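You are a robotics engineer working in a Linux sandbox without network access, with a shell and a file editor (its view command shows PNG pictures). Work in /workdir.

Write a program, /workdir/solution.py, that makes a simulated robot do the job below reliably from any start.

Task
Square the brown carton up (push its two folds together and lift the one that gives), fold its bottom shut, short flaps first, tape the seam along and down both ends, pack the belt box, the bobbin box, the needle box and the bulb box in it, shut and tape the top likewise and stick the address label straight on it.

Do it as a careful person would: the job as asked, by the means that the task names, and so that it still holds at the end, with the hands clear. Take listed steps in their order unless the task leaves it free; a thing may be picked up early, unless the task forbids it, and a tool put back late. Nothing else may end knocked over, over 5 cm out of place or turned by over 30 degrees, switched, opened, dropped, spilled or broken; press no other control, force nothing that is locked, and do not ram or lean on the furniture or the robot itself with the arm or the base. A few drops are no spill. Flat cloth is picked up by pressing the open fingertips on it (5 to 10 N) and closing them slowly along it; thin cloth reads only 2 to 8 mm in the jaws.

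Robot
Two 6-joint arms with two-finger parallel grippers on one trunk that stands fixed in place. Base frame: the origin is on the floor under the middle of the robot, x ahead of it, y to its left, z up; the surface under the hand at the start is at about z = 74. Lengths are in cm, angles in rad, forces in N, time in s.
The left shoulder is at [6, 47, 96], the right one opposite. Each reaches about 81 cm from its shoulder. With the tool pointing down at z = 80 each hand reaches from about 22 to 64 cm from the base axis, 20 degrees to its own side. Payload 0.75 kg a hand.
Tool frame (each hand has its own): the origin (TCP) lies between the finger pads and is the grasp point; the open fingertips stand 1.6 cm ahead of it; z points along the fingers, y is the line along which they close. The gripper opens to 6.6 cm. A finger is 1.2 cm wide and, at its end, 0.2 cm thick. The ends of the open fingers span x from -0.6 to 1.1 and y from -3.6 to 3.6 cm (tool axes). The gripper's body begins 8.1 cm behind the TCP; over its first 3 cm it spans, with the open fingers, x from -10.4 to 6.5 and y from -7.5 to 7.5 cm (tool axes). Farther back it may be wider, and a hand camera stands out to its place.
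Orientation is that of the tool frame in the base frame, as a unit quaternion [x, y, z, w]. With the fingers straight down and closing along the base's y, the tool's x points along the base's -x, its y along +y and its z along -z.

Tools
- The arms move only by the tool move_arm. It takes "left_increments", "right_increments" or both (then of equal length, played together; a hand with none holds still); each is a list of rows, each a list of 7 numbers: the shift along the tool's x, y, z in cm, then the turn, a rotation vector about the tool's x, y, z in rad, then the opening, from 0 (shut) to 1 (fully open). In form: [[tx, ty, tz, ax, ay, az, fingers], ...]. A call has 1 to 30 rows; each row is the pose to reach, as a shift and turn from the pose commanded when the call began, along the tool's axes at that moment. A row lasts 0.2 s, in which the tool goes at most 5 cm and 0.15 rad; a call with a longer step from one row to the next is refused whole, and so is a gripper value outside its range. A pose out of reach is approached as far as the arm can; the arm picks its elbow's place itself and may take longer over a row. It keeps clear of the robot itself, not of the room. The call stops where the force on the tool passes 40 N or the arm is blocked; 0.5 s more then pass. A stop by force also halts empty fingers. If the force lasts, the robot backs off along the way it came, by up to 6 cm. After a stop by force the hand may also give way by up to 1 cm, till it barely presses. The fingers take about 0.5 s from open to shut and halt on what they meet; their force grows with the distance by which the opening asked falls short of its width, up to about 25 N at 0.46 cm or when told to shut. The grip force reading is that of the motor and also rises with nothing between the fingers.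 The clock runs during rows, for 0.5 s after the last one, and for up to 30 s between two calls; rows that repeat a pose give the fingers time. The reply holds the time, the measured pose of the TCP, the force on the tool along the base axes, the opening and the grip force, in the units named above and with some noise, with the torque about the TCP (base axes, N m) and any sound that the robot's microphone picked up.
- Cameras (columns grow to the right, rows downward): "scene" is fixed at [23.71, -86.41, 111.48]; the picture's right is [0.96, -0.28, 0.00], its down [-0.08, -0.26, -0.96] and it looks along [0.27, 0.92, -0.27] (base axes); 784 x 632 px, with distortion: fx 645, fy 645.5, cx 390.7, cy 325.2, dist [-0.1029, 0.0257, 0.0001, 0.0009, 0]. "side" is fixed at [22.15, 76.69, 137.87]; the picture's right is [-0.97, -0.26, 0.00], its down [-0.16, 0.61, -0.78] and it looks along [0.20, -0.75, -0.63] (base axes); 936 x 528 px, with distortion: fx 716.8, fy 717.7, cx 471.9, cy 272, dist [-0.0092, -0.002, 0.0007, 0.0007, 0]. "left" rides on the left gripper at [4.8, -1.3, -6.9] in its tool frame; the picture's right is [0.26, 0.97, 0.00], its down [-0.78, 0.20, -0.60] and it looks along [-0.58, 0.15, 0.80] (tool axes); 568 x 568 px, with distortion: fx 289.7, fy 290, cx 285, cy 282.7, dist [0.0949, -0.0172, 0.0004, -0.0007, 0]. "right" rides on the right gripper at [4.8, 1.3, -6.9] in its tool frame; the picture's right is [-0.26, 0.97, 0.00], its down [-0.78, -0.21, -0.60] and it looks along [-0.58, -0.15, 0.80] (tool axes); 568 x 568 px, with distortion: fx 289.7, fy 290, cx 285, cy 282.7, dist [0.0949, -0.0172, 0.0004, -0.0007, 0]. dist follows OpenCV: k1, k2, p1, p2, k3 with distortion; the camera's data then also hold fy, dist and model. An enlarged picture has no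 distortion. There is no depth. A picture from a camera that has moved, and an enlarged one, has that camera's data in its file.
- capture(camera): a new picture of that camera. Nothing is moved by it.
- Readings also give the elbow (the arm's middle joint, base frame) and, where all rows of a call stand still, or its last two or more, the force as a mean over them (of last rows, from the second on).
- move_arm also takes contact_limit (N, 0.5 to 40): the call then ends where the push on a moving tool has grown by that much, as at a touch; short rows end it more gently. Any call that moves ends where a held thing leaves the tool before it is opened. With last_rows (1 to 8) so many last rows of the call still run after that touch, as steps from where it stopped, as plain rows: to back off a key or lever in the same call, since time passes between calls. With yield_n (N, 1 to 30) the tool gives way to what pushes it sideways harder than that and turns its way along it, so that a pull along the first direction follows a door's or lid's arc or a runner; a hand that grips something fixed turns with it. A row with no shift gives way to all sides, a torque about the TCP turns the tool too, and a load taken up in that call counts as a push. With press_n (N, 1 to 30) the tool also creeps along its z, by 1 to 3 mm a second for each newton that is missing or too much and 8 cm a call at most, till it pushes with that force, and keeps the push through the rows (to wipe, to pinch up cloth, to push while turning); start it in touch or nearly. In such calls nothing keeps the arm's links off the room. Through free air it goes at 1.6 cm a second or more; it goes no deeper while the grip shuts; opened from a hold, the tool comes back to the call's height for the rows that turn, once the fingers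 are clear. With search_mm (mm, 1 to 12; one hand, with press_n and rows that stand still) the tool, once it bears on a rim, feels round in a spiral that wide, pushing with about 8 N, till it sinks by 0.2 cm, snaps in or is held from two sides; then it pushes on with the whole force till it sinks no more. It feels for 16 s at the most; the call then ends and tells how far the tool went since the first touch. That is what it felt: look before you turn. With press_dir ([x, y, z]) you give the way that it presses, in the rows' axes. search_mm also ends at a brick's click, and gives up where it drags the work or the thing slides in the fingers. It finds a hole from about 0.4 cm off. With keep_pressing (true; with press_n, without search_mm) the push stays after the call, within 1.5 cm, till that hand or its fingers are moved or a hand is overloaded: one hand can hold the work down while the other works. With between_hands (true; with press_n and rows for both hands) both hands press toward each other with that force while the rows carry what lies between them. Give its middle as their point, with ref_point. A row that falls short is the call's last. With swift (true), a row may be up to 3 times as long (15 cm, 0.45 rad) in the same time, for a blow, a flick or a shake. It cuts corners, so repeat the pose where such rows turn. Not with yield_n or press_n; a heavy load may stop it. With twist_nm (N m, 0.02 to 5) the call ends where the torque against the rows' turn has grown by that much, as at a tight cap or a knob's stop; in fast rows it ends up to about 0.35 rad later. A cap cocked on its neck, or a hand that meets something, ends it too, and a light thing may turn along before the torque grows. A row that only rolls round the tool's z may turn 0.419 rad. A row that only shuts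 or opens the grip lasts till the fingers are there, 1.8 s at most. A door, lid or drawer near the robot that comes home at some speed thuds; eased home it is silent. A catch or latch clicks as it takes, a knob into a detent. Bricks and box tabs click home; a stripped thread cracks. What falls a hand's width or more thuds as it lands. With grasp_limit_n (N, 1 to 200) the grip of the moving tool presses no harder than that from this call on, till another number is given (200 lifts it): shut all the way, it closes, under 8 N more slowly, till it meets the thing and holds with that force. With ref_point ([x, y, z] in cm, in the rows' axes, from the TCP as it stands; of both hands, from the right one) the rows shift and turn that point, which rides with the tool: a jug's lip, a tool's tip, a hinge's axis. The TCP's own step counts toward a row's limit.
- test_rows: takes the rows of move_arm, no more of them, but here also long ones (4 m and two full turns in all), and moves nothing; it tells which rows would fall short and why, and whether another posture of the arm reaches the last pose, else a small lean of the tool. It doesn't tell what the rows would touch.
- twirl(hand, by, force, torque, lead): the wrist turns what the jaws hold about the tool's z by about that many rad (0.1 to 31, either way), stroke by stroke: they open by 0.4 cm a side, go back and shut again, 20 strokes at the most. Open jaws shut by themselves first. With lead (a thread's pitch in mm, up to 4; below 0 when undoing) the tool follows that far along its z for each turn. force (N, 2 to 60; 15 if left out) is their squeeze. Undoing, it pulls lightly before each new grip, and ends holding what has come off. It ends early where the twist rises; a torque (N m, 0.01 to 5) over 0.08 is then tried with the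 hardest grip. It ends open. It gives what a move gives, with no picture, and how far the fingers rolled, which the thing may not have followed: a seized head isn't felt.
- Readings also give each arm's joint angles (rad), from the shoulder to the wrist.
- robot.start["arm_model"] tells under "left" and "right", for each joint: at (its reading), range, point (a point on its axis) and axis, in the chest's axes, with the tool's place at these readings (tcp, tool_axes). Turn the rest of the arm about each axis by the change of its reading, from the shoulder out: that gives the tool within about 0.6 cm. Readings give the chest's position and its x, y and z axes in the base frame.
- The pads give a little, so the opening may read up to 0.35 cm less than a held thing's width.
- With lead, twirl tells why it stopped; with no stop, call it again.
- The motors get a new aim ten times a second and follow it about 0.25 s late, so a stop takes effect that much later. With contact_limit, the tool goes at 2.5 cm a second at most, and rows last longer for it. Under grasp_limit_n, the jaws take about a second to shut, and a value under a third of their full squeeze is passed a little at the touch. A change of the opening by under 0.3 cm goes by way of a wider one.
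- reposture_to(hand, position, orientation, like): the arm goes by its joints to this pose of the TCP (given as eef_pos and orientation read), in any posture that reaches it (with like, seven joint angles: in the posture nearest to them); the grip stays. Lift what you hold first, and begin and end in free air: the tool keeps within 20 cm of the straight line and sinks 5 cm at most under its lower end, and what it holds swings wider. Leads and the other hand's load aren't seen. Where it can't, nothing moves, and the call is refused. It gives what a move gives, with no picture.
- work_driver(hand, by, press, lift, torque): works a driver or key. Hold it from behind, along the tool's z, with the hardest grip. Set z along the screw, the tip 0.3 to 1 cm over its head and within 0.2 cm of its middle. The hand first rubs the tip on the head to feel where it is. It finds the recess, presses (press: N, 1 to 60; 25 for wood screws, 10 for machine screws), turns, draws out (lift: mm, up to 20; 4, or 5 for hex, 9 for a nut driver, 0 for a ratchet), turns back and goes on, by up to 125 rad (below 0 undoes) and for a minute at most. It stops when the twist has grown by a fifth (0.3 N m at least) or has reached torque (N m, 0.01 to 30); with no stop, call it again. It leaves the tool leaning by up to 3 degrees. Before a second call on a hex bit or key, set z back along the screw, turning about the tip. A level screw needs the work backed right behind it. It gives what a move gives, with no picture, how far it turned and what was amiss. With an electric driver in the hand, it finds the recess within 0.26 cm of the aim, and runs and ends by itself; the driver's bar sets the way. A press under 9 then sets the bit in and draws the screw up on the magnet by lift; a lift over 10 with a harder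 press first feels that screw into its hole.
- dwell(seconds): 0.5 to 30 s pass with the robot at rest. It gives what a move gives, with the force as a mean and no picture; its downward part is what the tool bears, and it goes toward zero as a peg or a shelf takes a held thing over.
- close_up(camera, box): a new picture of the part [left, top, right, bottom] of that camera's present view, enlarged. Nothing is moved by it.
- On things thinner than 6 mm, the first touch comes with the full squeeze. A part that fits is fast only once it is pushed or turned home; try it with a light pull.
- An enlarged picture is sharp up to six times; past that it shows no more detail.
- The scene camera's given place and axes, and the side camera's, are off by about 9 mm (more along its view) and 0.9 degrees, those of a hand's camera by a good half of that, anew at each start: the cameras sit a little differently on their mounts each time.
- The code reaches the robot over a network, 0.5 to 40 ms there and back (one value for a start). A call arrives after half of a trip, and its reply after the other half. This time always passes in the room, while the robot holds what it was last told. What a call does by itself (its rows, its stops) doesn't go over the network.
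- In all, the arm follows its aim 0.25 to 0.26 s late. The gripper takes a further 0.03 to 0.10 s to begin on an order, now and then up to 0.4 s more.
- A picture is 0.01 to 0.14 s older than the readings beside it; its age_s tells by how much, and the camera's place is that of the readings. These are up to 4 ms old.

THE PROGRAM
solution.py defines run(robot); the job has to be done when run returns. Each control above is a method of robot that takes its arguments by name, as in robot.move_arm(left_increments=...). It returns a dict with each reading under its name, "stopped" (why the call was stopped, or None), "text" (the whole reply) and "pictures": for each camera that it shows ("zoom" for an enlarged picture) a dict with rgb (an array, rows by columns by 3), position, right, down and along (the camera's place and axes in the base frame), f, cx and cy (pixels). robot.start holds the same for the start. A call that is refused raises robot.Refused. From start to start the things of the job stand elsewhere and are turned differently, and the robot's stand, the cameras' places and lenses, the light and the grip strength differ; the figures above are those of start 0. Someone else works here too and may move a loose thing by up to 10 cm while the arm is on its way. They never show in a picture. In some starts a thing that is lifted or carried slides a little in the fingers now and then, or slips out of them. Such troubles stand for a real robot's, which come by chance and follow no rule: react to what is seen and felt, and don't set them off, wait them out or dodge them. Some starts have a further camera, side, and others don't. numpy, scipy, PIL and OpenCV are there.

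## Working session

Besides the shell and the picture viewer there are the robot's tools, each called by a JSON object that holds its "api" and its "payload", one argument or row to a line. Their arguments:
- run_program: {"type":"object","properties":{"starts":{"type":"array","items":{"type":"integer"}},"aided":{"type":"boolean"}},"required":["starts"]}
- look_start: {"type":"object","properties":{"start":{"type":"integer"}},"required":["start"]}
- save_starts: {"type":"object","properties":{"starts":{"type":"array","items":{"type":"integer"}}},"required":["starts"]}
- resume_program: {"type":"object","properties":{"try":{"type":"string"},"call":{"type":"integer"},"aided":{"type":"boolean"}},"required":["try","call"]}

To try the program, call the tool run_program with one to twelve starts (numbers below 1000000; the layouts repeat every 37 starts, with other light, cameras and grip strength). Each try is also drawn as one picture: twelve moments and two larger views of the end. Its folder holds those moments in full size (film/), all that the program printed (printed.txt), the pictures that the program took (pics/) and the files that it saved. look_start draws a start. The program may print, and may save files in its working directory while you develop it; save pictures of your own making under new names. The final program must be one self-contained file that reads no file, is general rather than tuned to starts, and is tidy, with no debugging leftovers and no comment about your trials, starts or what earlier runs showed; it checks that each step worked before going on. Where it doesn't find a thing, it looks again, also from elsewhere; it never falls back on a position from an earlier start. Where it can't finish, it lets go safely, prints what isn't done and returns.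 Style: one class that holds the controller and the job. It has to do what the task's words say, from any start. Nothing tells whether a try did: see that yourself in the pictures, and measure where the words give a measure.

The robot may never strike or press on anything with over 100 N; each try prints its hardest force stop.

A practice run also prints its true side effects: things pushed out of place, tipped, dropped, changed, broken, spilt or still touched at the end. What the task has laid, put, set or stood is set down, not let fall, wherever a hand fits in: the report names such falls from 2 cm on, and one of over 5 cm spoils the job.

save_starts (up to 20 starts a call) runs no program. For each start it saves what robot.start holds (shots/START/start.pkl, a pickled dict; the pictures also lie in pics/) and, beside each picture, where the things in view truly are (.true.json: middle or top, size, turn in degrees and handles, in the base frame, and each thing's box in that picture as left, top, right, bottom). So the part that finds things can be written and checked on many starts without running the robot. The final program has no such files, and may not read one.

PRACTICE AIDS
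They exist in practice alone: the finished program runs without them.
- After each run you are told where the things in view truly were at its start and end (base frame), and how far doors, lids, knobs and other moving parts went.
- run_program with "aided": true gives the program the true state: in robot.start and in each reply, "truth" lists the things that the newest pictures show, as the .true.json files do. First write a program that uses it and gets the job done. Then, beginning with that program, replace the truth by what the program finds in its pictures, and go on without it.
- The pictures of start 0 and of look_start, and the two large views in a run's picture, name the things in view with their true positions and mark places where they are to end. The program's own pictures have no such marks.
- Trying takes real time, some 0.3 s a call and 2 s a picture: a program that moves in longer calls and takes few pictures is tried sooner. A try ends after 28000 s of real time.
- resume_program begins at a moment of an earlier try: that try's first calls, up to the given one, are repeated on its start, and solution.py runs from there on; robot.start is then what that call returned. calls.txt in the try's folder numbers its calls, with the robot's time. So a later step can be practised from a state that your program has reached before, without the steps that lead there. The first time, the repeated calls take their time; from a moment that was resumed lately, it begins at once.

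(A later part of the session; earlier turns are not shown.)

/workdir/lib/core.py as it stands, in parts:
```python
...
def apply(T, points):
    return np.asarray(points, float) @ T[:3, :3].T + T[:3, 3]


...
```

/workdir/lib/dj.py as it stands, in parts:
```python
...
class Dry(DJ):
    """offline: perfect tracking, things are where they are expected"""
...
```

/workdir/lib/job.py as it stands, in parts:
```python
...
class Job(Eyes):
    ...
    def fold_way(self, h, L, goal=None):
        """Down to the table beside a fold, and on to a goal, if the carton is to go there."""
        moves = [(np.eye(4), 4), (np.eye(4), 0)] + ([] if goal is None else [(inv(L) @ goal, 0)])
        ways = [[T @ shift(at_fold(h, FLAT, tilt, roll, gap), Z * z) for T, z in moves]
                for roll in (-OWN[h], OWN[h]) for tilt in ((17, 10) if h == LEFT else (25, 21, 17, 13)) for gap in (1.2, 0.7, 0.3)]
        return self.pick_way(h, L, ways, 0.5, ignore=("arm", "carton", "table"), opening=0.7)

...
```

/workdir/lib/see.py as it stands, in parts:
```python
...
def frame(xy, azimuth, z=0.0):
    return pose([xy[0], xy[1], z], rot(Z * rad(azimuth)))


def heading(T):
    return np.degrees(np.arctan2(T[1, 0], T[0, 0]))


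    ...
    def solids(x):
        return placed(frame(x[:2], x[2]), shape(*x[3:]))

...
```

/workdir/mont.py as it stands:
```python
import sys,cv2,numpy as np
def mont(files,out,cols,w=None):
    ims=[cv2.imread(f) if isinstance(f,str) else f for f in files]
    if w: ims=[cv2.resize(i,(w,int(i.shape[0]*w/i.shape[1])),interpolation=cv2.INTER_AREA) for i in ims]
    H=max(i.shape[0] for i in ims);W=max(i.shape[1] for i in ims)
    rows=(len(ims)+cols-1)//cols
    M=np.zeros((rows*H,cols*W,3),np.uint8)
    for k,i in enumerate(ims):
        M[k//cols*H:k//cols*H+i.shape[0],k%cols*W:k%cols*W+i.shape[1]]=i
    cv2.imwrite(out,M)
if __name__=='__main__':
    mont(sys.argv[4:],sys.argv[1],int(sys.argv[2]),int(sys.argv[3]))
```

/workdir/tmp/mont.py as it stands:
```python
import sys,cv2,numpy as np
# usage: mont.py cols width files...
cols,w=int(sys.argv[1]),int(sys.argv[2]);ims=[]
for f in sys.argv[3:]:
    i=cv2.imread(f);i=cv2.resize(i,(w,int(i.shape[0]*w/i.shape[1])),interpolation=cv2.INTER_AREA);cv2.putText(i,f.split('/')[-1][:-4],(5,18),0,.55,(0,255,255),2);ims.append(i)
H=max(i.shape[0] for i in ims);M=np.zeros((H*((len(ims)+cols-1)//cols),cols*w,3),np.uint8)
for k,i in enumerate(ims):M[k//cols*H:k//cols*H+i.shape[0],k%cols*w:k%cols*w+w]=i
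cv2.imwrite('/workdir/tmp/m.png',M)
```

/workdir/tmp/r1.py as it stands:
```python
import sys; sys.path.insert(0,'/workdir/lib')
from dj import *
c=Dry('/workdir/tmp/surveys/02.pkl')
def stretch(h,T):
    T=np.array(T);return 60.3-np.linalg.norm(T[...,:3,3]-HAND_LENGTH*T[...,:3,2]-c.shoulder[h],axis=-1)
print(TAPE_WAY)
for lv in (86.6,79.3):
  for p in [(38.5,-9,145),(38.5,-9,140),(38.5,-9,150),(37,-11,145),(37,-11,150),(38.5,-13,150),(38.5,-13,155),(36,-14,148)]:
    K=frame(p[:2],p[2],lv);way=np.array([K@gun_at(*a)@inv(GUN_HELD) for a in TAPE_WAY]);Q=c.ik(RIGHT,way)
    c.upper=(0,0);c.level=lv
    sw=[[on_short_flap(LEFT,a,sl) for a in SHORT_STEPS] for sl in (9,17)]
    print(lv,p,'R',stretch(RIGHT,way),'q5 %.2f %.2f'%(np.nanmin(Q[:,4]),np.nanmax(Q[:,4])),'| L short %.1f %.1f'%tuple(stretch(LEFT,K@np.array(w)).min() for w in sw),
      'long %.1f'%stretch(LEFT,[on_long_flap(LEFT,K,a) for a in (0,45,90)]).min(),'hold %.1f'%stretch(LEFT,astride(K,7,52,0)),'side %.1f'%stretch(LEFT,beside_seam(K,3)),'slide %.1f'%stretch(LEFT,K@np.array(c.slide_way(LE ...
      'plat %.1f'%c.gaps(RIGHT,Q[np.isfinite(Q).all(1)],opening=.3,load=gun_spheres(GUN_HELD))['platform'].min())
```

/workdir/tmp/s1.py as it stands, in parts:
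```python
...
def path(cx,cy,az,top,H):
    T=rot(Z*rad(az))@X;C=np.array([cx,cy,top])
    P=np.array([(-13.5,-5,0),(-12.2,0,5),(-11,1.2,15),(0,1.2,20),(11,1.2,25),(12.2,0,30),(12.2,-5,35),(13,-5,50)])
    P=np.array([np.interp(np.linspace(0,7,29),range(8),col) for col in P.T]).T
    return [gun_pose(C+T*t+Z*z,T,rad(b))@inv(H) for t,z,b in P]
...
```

```bash
cd /workdir; grep -n "" runs/095_start4/log.txt | sed -n 60,200p | cut -c1-210
```

```text
60:   standing [ 38.1  -9.  146.4  90.1  -0.1  -4.1   4.6  -1.6]
61:   fold short by 0.38
62:short 155 #231 l: tip [30.5 -4.6 88.2] err [1.5 0.  0.9] F [-4. 12.  1.] g 0.0 r: tip [ 46.3 -13.4  88.1] err [-0.9  1.1  0.6] F [-11.  -5.   1.] g 0.0
63:   T short 155 [33.6, -15.2, 86.6]y-34.0t90 lbf:154 rbf:148 rw:87
64:short free #234 l: tip [ 32.7  -5.3 100.1] err [ 0.1  0.  -0.2] F [ 0.  1. -5.] g 0.0 r: tip [ 43.5 -13.  100.3] err [-0.1 -0.3  0. ] F [-1. -0. -6.] g 0.0
65:   T short free [33.4, -15.0, 86.6]y-35.0t90 lbf:94 rbf:92 rw:88
66:== 7 fold the short bottom flaps #236
67:   standing [ 38.1  -8.6 148.1  89.6  90.   -1.2  90.   -0.5]
68:   fold short by 0.62
69:long 90 #246 l: tip [39.6 -6.4 92.6] err [ 0.5 -0.6  2.9] F [-4.  3. 12.] g 0.0 r: tip [ 37.1 -10.6  92.4] err [0.8 0.7 1.8] F [ 6.  1. 16.] g 0.0
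70:   T long 90 [34.1, -14.6, 86.6]y-36.0t90 bbf:90 fbf:90 ftf:2 lbf:94 rbf:93
71:long free #249 l: tip [41.3 -3.6 97.8] err [0.2 0.1 0. ] F [ 8. -9. -3.] g 0.0 r: tip [ 35.3 -13.4  97.8] err [0.3 0.1 0. ] F [ 8.  5. -1.] g 0.0
72:   T long free [34.1, -14.6, 86.6]y-36.0t90 bbf:53 fbf:53 ftf:2 lbf:94 rbf:92
73:== 8 fold the long bottom flaps #251
74:gun grip #260 l: tip [41.3 -3.5 98. ] err [0.1 0.2 0.2] F [ 5. -5. -2.] g 0.0 r: tip [ 45.9 -54.5  74.4] err [-0.3  0.1 -0.2] F [-2. -2.  4.] g 2.16
75:   T gun grip [34.1, -14.6, 86.6]y-36.0t90 bbf:53 fbf:53 lbf:94 rbf:92
76:   gaps [2.16]
77:gun up #262 l: tip [41.3 -3.5 98. ] err [0.1 0.2 0.2] F [ 4. -5. -2.] g 0.0 r: tip [ 45.5 -54.9  94.6] err [-0.6 -0.3 -1. ] F [  0.  -0. -10.] g 2.16
78:   T gun up [34.1, -14.6, 86.6]y-36.0t90 bbf:53 fbf:53 ftf:2 lbf:94 rbf:92
79:== 9 take the tape gun #264
80:   standing [ 39.   -8.7 143.7  88.9  90.   52.9  90.1  52.8]
81:held #271 l: tip [35.7 -5.7 92.4] err [ 1.1 -1.4  5.3] F [ 1. -2. 28.] g 6.53 r: tip [ 45.7 -54.9  95. ] err [-0.5 -0.4 -0.6] F [ 3. -0. -9.] g 2.16
82:   T held [34.2, -14.3, 86.6]y-36.0t90 bbf:90 fbf:90 lbf:94 rbf:92 rw:89
83:   held at 0.55
84:== 10 hold the bottom shut #273
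85:   gun [ 0.6  0.  -0.7  0.5 -3.4 -0.8] [[121, 140], [17, 18]]
86:approach #280 l: tip [35.7 -5.7 92.4] err [ 1.1 -1.4  5.3] F [ 0. -1. 27.] g 6.53 r: tip [ 60.3 -21.2 103.5] err [-0.  -0.  -0.2] F [-3. -0. -9.] g 2.16
87:   T approach [34.2, -14.3, 86.6]y-36.0t90 bbf:90 fbf:90 lbf:94 rbf:92 rw:89
88:   ! 282 ['heard: rip']
89:stroke #282 l: tip [35.7 -5.7 92.4] err [ 1.1 -1.3  5.3] F [ 1. -2. 28.] g 6.53 r: tip [ 57.7 -19.1 109.3] err [ 0.6 -1.3 -0. ] F [-21.  -7. -14.] g 2.3
90:   T stroke [34.2, -14.3, 86.6]y-36.0t90 bbf:90 fbf:90 lbf:94 rbf:92 rw:89
91:   gun [ 0.6  0.  -0.3 -0.4 -3.3 -1.4] [[110, 135], [2, 9]]
92:approach #289 l: tip [35.7 -5.7 92.4] err [ 1.1 -1.4  5.3] F [ 1. -1. 28.] g 6.53 r: tip [ 51.4 -15.  114.2] err [-0.1 -0.1  0.4] F [-14.  -8. -14.] g 2.16
93:   T approach [34.2, -14.3, 86.6]y-36.0t90 bbf:90 fbf:90 lbf:94 rbf:92 rw:89
94:   ! 291 ['heard: rip, rip, rip']
95:stroke #291 l: tip [35.7 -5.7 92.4] err [ 1.1 -1.3  5.3] F [ 1. -1. 27.] g 6.53 r: tip [ 43.2  -9.1 113.1] err [-0.1 -0.   2.4] F [ 7.  6. 10.] g 2.16
96:   T stroke [34.2, -14.3, 86.6]y-36.0t90 bbf:91 fbf:90 lbf:94 rbf:95 rw:89
97:approach #295 l: tip [40.4 -2.  92.7] err [ 0.4 -1.1  4.3] F [ 6. -6. 24.] g 0.0 r: tip [ 43.1  -9.1 113.1] err [-0.2 -0.   2.4] F [6. 4. 8.] g 2.16
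98:   T approach [34.1, -14.0, 86.6]y-37.0t90 bbf:90 fbf:90 lbf:94 rbf:95 rw:89
99:   ! 297 ['heard: rip, rip, rip']
100:   ! 298 ['heard: rip']
101:stroke #298 l: tip [40.4 -2.  92.7] err [ 0.4 -1.2  4.3] F [ 5. -4. 24.] g 0.0 r: tip [ 20.    7.5 107.9] err [-0.6  0.2  0.4] F [  0. -19. -10.] g 2.18
102:   T stroke [34.1, -14.0, 86.6]y-37.0t90 bbf:90 fbf:90 lbf:94 rbf:95 rw:89
103:approach #304 l: tip [40.4 -2.  92.7] err [ 0.4 -1.1  4.3] F [ 4. -4. 24.] g 0.0 r: tip [ 17.6   9.9 104.7] err [ 0.  -0.1 -0.1] F [ -1.   3. -10.] g 2.18
104:   T approach [34.1, -14.0, 86.6]y-37.0t90 bbf:90 fbf:90 lbf:94 rbf:95 rw:89
105:   ! 306 ['heard: snap, rip']
106:stroke #306 l: tip [40.4 -2.  92.7] err [ 0.4 -1.1  4.3] F [ 4. -3. 23.] g 0.0 r: tip [ 19.5   8.7 100.5] err [-1.9  0.5  0.9] F [-5.  5.  1.] g 2.28
107:   T stroke [34.1, -14.0, 86.6]y-37.0t90 bbf:90 fbf:90 lbf:94 rbf:95 rw:89
108:   ! 309 ['heard: snap']
109:cut #309 l: tip [40.4 -2.  92.7] err [ 0.4 -1.1  4.3] F [ 2. -2. 23.] g 0.0 r: tip [ 23.3   5.2 113.1] err [-0.2 -0.4  0.5] F [ 0.  6. -5.] g 2.26
110:   T cut [34.1, -14.0, 86.6]y-37.0t90 bbf:90 fbf:90 lbf:94 rbf:95 rw:89
111:== 11 tape the bottom #311
112:over its place #316 l: tip [39.9 -0.9 95.5] err [ 0.  -0.1  0.2] F [ 2. -3. -2.] g 0.0 r: tip [ 53.4 -54.3  94.4] err [ 0.1 -0.   0.2] F [-10.   2.  -8.] g 2.16
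113:   T over its place [34.1, -14.1, 86.6]y-37.0t90 bbf:90 fbf:90 lbf:94 rbf:95 rw:89
114:laid #318 l: tip [39.9 -0.9 95.6] err [ 0.  -0.1  0.3] F [ 3. -3. -2.] g 0.0 r: tip [ 46.3 -54.4  75.6] err [1.1 0.2 1. ] F [1. 1. 2.] g 2.16
115:   T laid [34.1, -14.1, 86.6]y-37.0t90 bbf:90 fbf:90 lbf:94 rbf:95 rw:89
116:== 12 put the tape gun back #323
117:   standing [ 39.2  -8.3 144.   89.2  90.   85.2  90.   85.5]
118:Could not check the bottom's tape: a stretch of the seam is bare.
119:   at 337 ['check_tape:714']
120:   T trouble [34.1, -14.1, 86.6]y-37.0t90 bbf:90 fbf:90 lbf:94 rbf:95 rw:89
121:gun grip #352 l: tip [ 33.   36.1 103.1] err [-0.   0.2  0.1] F [ 2. -3.  1.] g 6.6 r: tip [ 46.9 -54.7  74.6] err [-0.2  0.1  0. ] F [2. 1. 6.] g 2.16
122:   T gun grip [34.1, -14.1, 86.6]y-37.0t90 lbf:94 rw:89
123:   gaps [2.16]
124:gun up #354 l: tip [ 33.   36.2 103.1] err [-0.   0.2  0.1] F [ 2. -2.  1.] g 6.6 r: tip [ 46.4 -55.5  94.8] err [-0.6 -0.7 -0.8] F [  0.  -0. -10.] g 2.16
125:   T gun up [34.1, -14.1, 86.6]y-37.0t90 lbf:94 rbf:95 rw:89
126:== 9 take the tape gun #356
127:   standing [ 39.1  -8.2 146.1  90.6  90.   85.3  90.   85.3]
128:held #363 l: tip [35.3 -5.5 92.4] err [ 0.7 -1.4  5.3] F [ 2. -5. 29.] g 6.58 r: tip [ 46.6 -55.6  95.1] err [-0.4 -0.8 -0.5] F [ 3. -0. -8.] g 2.16
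129:   T held [34.1, -14.4, 86.6]y-37.0t90 bbf:90 fbf:90 ftf:2 lbf:94 rw:89
130:   held at 0.54
131:== 10 hold the bottom shut #365
132:   gun [ 0.4  0.  -0.7  0.3 -3.5 -1. ] [[139, 155], [16, 17]]
133:Could not tape the bottom: a pose is out of the right hand's reach.
134:   at 368 ['tape:660', 'lay:640', 'roll:632', 'push:258', 'loaded:209']
135:   T trouble [34.1, -14.4, 86.6]y-37.0t90 bbf:91 fbf:90 ftf:2 lbf:94 rw:89
136:over its place #375 l: tip [32.7 -2.9 99. ] err [ 0.1 -0.1  0.5] F [ 1. -4. -4.] g 6.6 r: tip [ 53.6 -54.2  93.9] err [ 0.   0.1 -0. ] F [ 1. -0. -9.] g 2.16
137:   T over its place [33.5, -13.4, 86.6]y-37.0t90 bbf:90 fbf:90 lbf:94 rw:89
138:laid #377 l: tip [32.7 -3.  99.1] err [ 0.1 -0.1  0.6] F [ 2. -4. -2.] g 6.6 r: tip [ 46.6 -54.1  75.6] err [1.  0.5 1. ] F [2. 0. 3.] g 2.16
139:   T laid [33.5, -13.4, 86.6]y-37.0t90 bbf:90 fbf:90 lbf:94
140:gun grip #390 l: tip [ 32.8  36.  103.1] err [-0.2  0.   0.1] F [ 2. -2.  0.] g 6.6 r: tip [ 46.7 -54.6  74.4] err [-0.   0.1 -0.2] F [-2.  0.  3.] g 2.16
141:   T gun grip [33.5, -13.4, 86.6]y-37.0t90 lbf:94 rw:89
142:   gaps [2.16]
143:gun up #392 l: tip [ 32.7  36.  103.1] err [-0.3  0.   0.1] F [ 2. -3. -1.] g 6.6 r: tip [ 46.2 -55.   94.9] err [-0.5 -0.3 -0.7] F [  3.  -0. -10.] g 2.16
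144:   T gun up [33.5, -13.4, 86.6]y-37.0t90 lbf:94 rw:89
145:== 9 take the tape gun #394
146:   standing [ 38.4  -7.3 145.3  90.   90.   84.4  90.   85.1]
147:held #401 l: tip [34.4 -4.6 92.4] err [ 0.5 -1.6  5.1] F [-2.  1. 30.] g 6.6 r: tip [ 46.3 -55.1  95.2] err [-0.4 -0.4 -0.4] F [ 6. -1. -6.] g 2.16
148:   T held [33.3, -13.8, 86.6]y-37.0t90 bbf:90 fbf:90 lbf:94 rw:89
149:   held at 0.52
150:== 10 hold the bottom shut #403
151:   gun [ 0.2  0.  -0.9  0.9 -0.3 -0.7] [[119, 137], [15, 17]]
152:approach #410 l: tip [34.4 -4.6 92.4] err [ 0.5 -1.6  5.1] F [-2.  1. 29.] g 6.6 r: tip [ 59.8 -19.  103.7] err [-0.1  0.1  0.1] F [  2.  -1. -11.] g 2.16
153:   T approach [33.3, -13.8, 86.6]y-37.0t90 bbf:91 fbf:90 lbf:94 rw:89
154:   ! 412 ['heard: rip, rip']
155:stroke #412 l: tip [34.4 -4.6 92.4] err [ 0.5 -1.6  5.1] F [-3.  3. 30.] g 6.6 r: tip [ 56.8 -17.  110.4] err [ 0.3 -1.1  1.2] F [-19.  -8. -12.] g 2.28
156:   T stroke [33.3, -13.8, 86.6]y-37.0t90 bbf:91 fbf:90 lbf:94 rw:89
157:   gun [ 0.3  0.  -0.5 -0.5  0.5 -1.7] [[97, 129], [0, 0]]
158:approach #419 l: tip [34.4 -4.6 92.4] err [ 0.5 -1.6  5.1] F [-3.  2. 30.] g 6.6 r: tip [ 50.9 -13.  113.4] err [-0.1  0.1 -0.2] F [-15.  -8. -12.] g 2.16
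159:   T approach [33.3, -13.8, 86.6]y-37.0t90 bbf:91 fbf:90 ftf:2 lbf:94
160:   ! 421 ['heard: rip, rip, rip']
161:stroke #421 l: tip [34.4 -4.6 92.4] err [ 0.5 -1.6  5.1] F [-3.  2. 30.] g 6.6 r: tip [ 42.8  -7.6 112.9] err [ 0.1 -0.   2.5] F [ 7.  6. 12.] g 2.16
162:   T stroke [33.3, -13.8, 86.6]y-37.0t90 bbf:91 fbf:90 lbf:94 rw:89
163:approach #425 l: tip [39.7 -0.5 92.7] err [ 0.6 -1.1  4.1] F [ 5. -3. 25.] g 0.0 r: tip [ 42.7  -7.6 112.9] err [ 0.  -0.   2.5] F [4. 3. 9.] g 2.16
164:   T approach [33.4, -13.5, 86.6]y-37.0t90 bbf:91 fbf:90 lbf:94
165:   ! 427 ['heard: rip, rip, rip']
166:   ! 428 ['heard: rip, rip']
167:stroke #428 l: tip [39.6 -0.6 92.7] err [ 0.6 -1.2  4.1] F [ 2. -1. 24.] g 0.0 r: tip [ 19.1   8.4 106.9] err [-0.7  0.3 -0.3] F [  2. -18. -10.] g 2.18
168:   T stroke [33.4, -13.5, 86.6]y-37.0t90 bbf:91 fbf:90 lbf:94
169:approach #434 l: tip [39.6 -0.6 92.7] err [ 0.6 -1.2  4.1] F [ 3. -2. 24.] g 0.0 r: tip [ 16.6  10.6 104.7] err [ 0.  -0.1 -0.1] F [ -1.   1. -10.] g 2.16
170:   T approach [33.4, -13.5, 86.6]y-37.0t90 bbf:91 fbf:90 lbf:94
171:   ! 436 ['heard: rip']
172:stroke #436 l: tip [39.6 -0.6 92.7] err [ 0.5 -1.2  4.1] F [ 2. -1. 24.] g 0.0 r: tip [ 19.    9.5 100.4] err [-1.5  0.5  0.9] F [-4.  4. -1.] g 2.28
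173:   T stroke [33.4, -13.5, 86.6]y-37.0t90 bbf:90 fbf:90 lbf:94
174:   ! 439 ['heard: snap']
175:cut #439 l: tip [39.6 -0.6 92.7] err [ 0.5 -1.1  4.1] F [ 2. -1. 25.] g 0.0 r: tip [ 22.7   6.1 112.6] err [ 0.1 -0.4  0.3] F [ -1.   0. -10.] g 2.21
176:   T cut [33.4, -13.5, 86.6]y-37.0t90 bbf:90 fbf:90 lbf:94
177:== 11 tape the bottom #441
178:over its place #446 l: tip [39.1  0.5 95.6] err [ 0.1 -0.2  0.1] F [ 4. -4. -3.] g 0.0 r: tip [ 52.5 -54.2  93.2] err [0.1 0.1 0. ] F [-5.  0. -8.] g 2.16
179:   T over its place [33.4, -13.5, 86.6]y-37.0t90 bbf:90 fbf:90 lbf:94 rw:89
180:laid #448 l: tip [39.1  0.5 95.7] err [ 0.1 -0.2  0.2] F [ 4. -3. -1.] g 0.0 r: tip [ 46.2 -54.2  75.1] err [0.8 0.3 0.5] F [1. 0. 3.] g 2.16
181:   T laid [33.4, -13.5, 86.6]y-37.0t90 bbf:90 fbf:90 lbf:94 rw:89
182:== 12 put the tape gun back #453
183:   standing [ 38.5  -7.7 144.3  89.2  90.   85.5  90.   85.3]
184:== 13 check the bottom's tape #464
185:   pack at [34. -6.] 175.0 1.0
186:   standing [ 38.3  -7.3 143.2  88.8  90.   85.9  90.   85.1]
187:   turn 91 1
188:clasped #476 l: tip [44.2 -0.1 83.5] err [5.3 3.9 0.1] F [ 0. 17.  1.] g 6.58 r: tip [ 33.5 -14.1  82.9] err [-0.7 -0.9 -1.2] F [-14. -16.  -5.] g 6.5
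189:   T clasped [34.1, -12.5, 86.7]y-35.0t90 bbf:90 fbf:90 lbf:94 rbf:94 rw:89
190:   ! 478 ['stopped in row 5 (left hand): the arm was blocked (hand on something outside); the commanded pose is now the measured one']
191:Could not turn the carton over: a move was stopped (stopped in row 5 (left hand): the arm was blocked (hand on something outside); the commanded pose is now the measured one).
192:   at 478 ['turn_over:774', 'press:763', 'move:404', 'play:361']
193:   T trouble [34.2, -12.4, 88.9]y-33.0t88 bbf:90 fbf:90 lbf:94 rbf:94 rw:89
194:   pack at [34. -6.] 175.0 1.0
195:   standing [ 39.2  -6.9 148.4  90.4  90.   88.3  90.   84.9]
196:   turn 91 1
197:clasped #493 l: tip [43.4 -0.  83.4] err [ 3.9  3.  -0.1] F [ 6. 10. -3.] g 6.6 r: tip [ 34.7 -13.7  83. ] err [-0.8 -0.7 -1. ] F [ -6. -12.  -7.] g 0.0
198:   T clasped [34.5, -13.4, 86.7]y-31.0t90 bbf:90 fbf:90 lbf:94 rbf:93 rw:89
199:turned #496 l: tip [34.9  1.9 91.9] err [ 1.9  2.  -0.2] F [ 9.  4. -3.] g 6.6 r: tip [ 35.1 -13.8  91.2] err [ 1.2 -1.8 -0.7] F [ -1. -12.  -6.] g 0.0
200:   T turned [35.0, -13.4, 87.9]y180.0t90 bbf:90 fbf:90 lbf:92 rbf:91 rw:89
```

```bash
cd /workdir; sed -n 1,48p runs/095_start5/log.txt | cut -c1-200; grep -l "left the tool" runs/09*/log.txt runs/09*/printed.txt; python tmp/r1.py
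```

```text
== 1 find the things #58
   place [40.1  0.1 11.3] [45.1  0.1] -8.69 0.9
clamp #66 l: tip [37.8 10.8 74.6] err [0.3 0.2 0.2] F [-5.  8.  2.] g 4.61 r: tip [ 45.7 -26.2  74.4] err [ 1.4 -1.7  0.4] F [ -2. -11.   9.] g 4.61
   T clamp [40.2, -0.6, 74.2]y-78.0t0 rw:2
   tips apart 37.78
slid #68 l: tip [46.3 10.  74.9] err [ 0.2 -0.   0.5] F [-11.   8.   9.] g 4.64 r: tip [ 41.3 -25.3  74.5] err [-0.  -0.1 -0.1] F [ 9.  1. -7.] g 4.61
   T slid [44.6, 0.7, 74.2]y-97.0t0 rw:2
   place [44.9  2.3 -6.6] [44.9  2.3] -6.65 -0.16
edge #86 l: tip [35.   1.  77.3] err [-0.2 -0.1  0.1] F [-3.  8.  4.] g 6.59 r: tip [ 42.  -21.9  79.7] err [-0.2 -0.  -0.1] F [0. 1. 2.] g 6.59
   T edge [45.5, 2.3, 74.2]y-99.0t0 rw:2
pin #88 l: tip [35.   1.3 76.8] err [ 0.2 -1.   2. ] F [-1.  1. 16.] g 6.37 r: tip [ 41.9 -21.9  79.7] err [-0.2 -0.  -0.1] F [0. 1. 3.] g 6.59
   T pin [45.5, 2.3, 74.2]y-99.0t0 rw:2
   floor 74.15 pin 0.22
lift #91 l: tip [35.1  1.4 76.8] err [ 0.3 -1.   2. ] F [-2.  1. 16.] g 6.37 r: tip [ 41.9 -20.   81.5] err [-0.  -0.7 -0.9] F [  8.  -2. -10.] g 6.59
   T lift [45.5, 2.5, 75.7]y-98.0t7 rw:15
== 2 ease the carton's creases #99
clamp #107 l: tip [47.2 12.9 75.4] err [2.7 2.5 1. ] F [ 3. 12.  7.] g 4.61 r: tip [ 42.6 -23.9  74.6] err [ 1.3 -2.5  0. ] F [ -2. -15.   0.] g 4.57
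   T clamp [45.2, 2.1, 74.2]y-94.0t0 rw:4
   tips apart 37.06
clamp #118 l: tip [43.9  9.5 75.6] err [ 0.1 -0.7  1. ] F [-4.  2.  1.] g 4.61 r: tip [ 41.9 -21.5  74.8] err [-0.1  0.3  0.2] F [-4. -2. -4.] g 4.61
   T clamp [44.4, 4.7, 74.2]y-95.0t0 rw:3
   tips apart 31.05
clamp #134 l: tip [44.6 13.7 75.6] err [ 0.2 -0.7  1. ] F [-1.  2.  0.] g 4.61 r: tip [ 42.5 -17.2  74.9] err [0.  0.2 0.3] F [-3. -1. -3.] g 4.61
   T clamp [44.5, 9.0, 74.3]y-94.0t0 rw:3
   tips apart 30.97
Could not push its folds together: the fingers slip over the carton's folds.
   at 136 ['squeeze:345', 'clamp:280']
   T trouble [45.1, 10.5, 74.2]y-94.0t0 rw:2
   place [45.5  6.5 -3.5] [45.5  3.5] -3.48 -0.8
clamp #161 l: tip [45.9 21.6 74.5] err [1.  1.1 0.4] F [-3.  8.  4.] g 4.61 r: tip [ 43.8 -16.6  74.5] err [ 1.3 -1.7  0.3] F [ -9. -16.  10.] g 4.61
   T clamp [45.2, 9.4, 74.2]y-93.0t0 rw:3
   tips apart 38.28
slid #163 l: tip [47.  15.5 74.6] err [2.1 2.8 0.1] F [-8. 17.  8.] g 4.61 r: tip [ 43.9 -22.6  74.5] err [ 0.4 -0.3  0.3] F [ 7. -0.  2.] g 4.61
   T slid [45.3, 3.4, 74.2]y-93.0t0 rw:3
   place [45.2  3.4 -3.3] [45.2  3.4] -3.27 -0.8
edge #181 l: tip [35.5  1.6 77.2] err [-0. -0. -0.] F [-4.  9.  4.] g 6.59 r: tip [ 43.9 -20.7  80. ] err [0.  0.2 0.2] F [-1. -1. -1.] g 6.59
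   T edge [45.7, 3.2, 74.2]y-94.0t0 rw:2
pin #183 l: tip [35.4  1.7 76.8] err [ 0.2 -1.2  2. ] F [-1.  2. 15.] g 6.34 r: tip [ 43.9 -20.7  80.1] err [0.1 0.2 0.2] F [-0. -0. -2.] g 6.59
   T pin [45.8, 3.2, 74.2]y-94.0t0 rw:2
   floor 74.16 pin 0.23
lift #186 l: tip [35.5  1.8 76.8] err [ 0.3 -1.1  2.1] F [-0.  1. 16.] g 6.37 r: tip [ 43.3 -18.8  81.4] err [-0.1 -0.6 -0.9] F [ 10.   0. -10.] g 6.59
   T lift [45.7, 3.5, 76.2]y-93.0t10 rw:14
== 2 ease the carton's creases #194
clamp #205 l: tip [46.  15.2 74.6] err [ 2.   3.1 -0. ] F [-0. 14. -1.] g 4.61 r: tip [ 44.8 -22.7  74.6] err [ 1.8 -3.1  0. ] F [ -3. -17.   0.] g 4.61
   T clamp [45.9, 3.4, 74.8]y-93.0t3 rw:4
   tips apart 37.95
45 #207 l: tip [46.1 15.2 74.6] err [1.5 1.7 0.3] F [12. -0. -1.] g 4.61 r: tip [ 45.6 -18.1  85.2] err [ 1.7 -2.3  0.5] F [ -3. -11.   2.] g 4.61
   T 45 [46.0, 3.5, 74.9]y-92.0t4 rw:50
[(-15, 2.5, -10), (-15, -5, -20), (-12.5, 0.5, -20), (-10, 1.2, 0), (0, 1.2, 14), (11.8, 1.2, 45), (13.7, -0.4, 57), (12.5, -6, 57), (14.5, -6.5, 30), (18, -5, 22), (19, 1, 15)]
86.6 (38.5, -9, 145) R [ 2.5  4.   2.9  7.4 10.7  6.4  4.8  7.1 10.4  9.4  6.9] q5 0.95 1.51 | L short 3.4 4.3 long 9.3 hold 7.3 side 7.1 slide 1.4 plat 3.9
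86.6 (38.5, -9, 140) R [ 4.4  6.4  5.1  8.5 10.3  3.7  1.6  3.9  7.9  7.1  4.9] q5 0.99 1.62 | L short 3.5 4.2 long 9.1 hold 8.0 side 5.2 slide 1.5 plat 4.6
86.6 (38.5, -9, 150) R [ 0.6  1.6  0.7  6.2 11.   9.1  8.  10.3 12.8 11.7  8.8] q5 0.93 1.53 | L short 3.2 4.2 long 9.5 hold 6.4 side 8.9 slide 1.2 plat 3.3
86.6 (37, -11, 145) R [ 4.1  5.6  4.6  9.1 12.6  8.1  6.3  8.8 12.2 11.2  8.6] q5 0.94 1.52 | L short 2.4 3.3 long 8.8 hold 6.0 side 6.9 slide 2.7 plat 2.8
86.6 (37, -11, 150) R [ 2.2  3.3  2.4  7.9 12.9 10.7  9.5 11.9 14.6 13.4 10.5] q5 0.91 1.47 | L short 2.1 3.2 long 9.0 hold 5.1 side 8.7 slide 2.9 plat 2.4
86.6 (38.5, -13, 150) R [ 1.5  2.3  1.5  7.6 13.4 12.6 11.6 14.1 16.3 15.1 11.9] q5 0.90 1.53 | L short -0.2 0.8 long 6.6 hold 2.9 side 6.3 slide 3.4 plat 3.3
86.6 (38.5, -13, 155) R [-0.4  0.  -0.5  6.3 13.5 15.2 14.8 17.4 18.7 17.3 13.6] q5 0.89 1.62 | L short -0.5 0.6 long 6.8 hold 1.8 side 7.9 slide 3.9 plat 2.9
86.6 (36, -14, 148) R [ 4.4  5.6  4.6 10.1 14.9 12.1 10.7 13.3 16.2 15.  12. ] q5 0.90 1.48 | L short -0.0 1.0 long 7.3 hold 3.1 side 6.6 slide 0.9 plat 2.0
79.3 (38.5, -9, 145) R [ 6.3  6.6  6.2 11.6 15.2  9.3  6.6  8.2 13.1 12.6 11. ] q5 0.72 1.43 | L short 4.7 5.4 long 10.1 hold 9.5 side 8.3 slide 4.2 plat 1.8
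79.3 (38.5, -9, 140) R [ 8.4  9.1  8.6 12.8 14.7  6.5  3.4  5.  10.5 10.1  8.8] q5 0.76 1.53 | L short 4.8 5.4 long 9.9 hold 10.3 side 6.3 slide 4.3 plat 2.4
79.3 (38.5, -9, 150) R [ 4.3  4.1  3.9 10.2 15.5 12.2 10.  11.6 15.7 15.1 13.1] q5 0.69 1.35 | L short 4.5 5.4 long 10.4 hold 8.6 side 10.1 slide 4.0 plat 1.2
79.3 (37, -11, 145) R [ 8.1  8.3  8.  13.5 17.2 11.1  8.3 10.  15.  14.5 12.8] q5 0.70 1.44 | L short 3.6 4.4 long 9.6 hold 8.2 side 8.1 slide 3.2 plat 0.8
79.3 (37, -11, 150) R [ 6.1  5.9  5.7 12.2 17.6 13.9 11.5 13.2 17.6 16.9 14.9] q5 0.67 1.37 | L short 3.3 4.3 long 9.8 hold 7.3 side 9.9 slide 3.0 plat 0.4
79.3 (38.5, -13, 150) R [ 5.2  4.8  4.7 11.8 18.1 15.9 13.8 15.5 19.5 18.7 16.4] q5 0.66 1.33 | L short 0.9 1.8 long 7.4 hold 5.0 side 7.4 slide 3.2 plat 1.2
79.3 (38.5, -13, 155) R [ 3.3  2.4  2.6 10.4 18.3 18.8 17.1 18.9 22.1 21.1 18.4] q5 0.65 1.43 | L short 0.6 1.7 long 7.6 hold 3.9 side 9.1 slide 3.3 plat 0.8
79.3 (36, -14, 148) R [ 8.3  8.2  8.  14.6 19.8 15.4 12.8 14.6 19.4 18.7 16.6] q5 0.66 1.40 | L short 1.2 2.1 long 8.0 hold 5.2 side 7.8 slide 0.9 plat -0.2
```

```bash
cd /workdir; python - <<'E'
import sys; sys.path.insert(0,'lib')
from dj import *
c=Dry('runs/095_start5/s99.pkl')
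print(c.places); T,h=c.solids['tray'];print(T[:3,3],heading(T),h)
x=c.places['carton'];L=frame(x[:2],x[2])
for h in HANDS:
    w,room=c.fold_way(h,L);print(h,room,[apply(L@T,[0,0,TIP]) for T in w],np.round((L@w[0])[:3,:3],2).tolist())
E
cd runs/095_start5; python /workdir/tmp/mont.py 2 640 snap_05.jpg snap_06.jpg snap_07.jpg snap_08.jpg
```

```text
{'carton': array([45.6,  2.6, -7.3,  2.2,  0. ]), 'belt box': array([49.4, 24.7, 90.7]), 'bobbin box': array([ 40.8,  24.4, -93.6]), 'needle box': array([30.8, 29.1, -2.1]), 'bulb box': array([30.7, 20.7,  1.8]), 'tape gun': array([ 38.4, -42.7, -11.8]), 'address label': array([ 61.9, -27.3,   0.4])}
[39.3 24.8 74. ] -0.7468916826546295 [15.2 10.2  1.3]
left -0.8925908587760016 [array([47.1, 14.5, 78.2]), array([47.1, 14.5, 74.2])] [[0.12, 0.99, -0.04], [0.95, -0.13, -0.29], [-0.29, 0.0, -0.96]]
right 0.5 [array([ 42. , -25.1,  78.2]), array([ 42. , -25.1,  74.2])] [[-0.12, -0.99, 0.05], [-0.9, 0.13, 0.42], [-0.42, 0.0, -0.91]]
```

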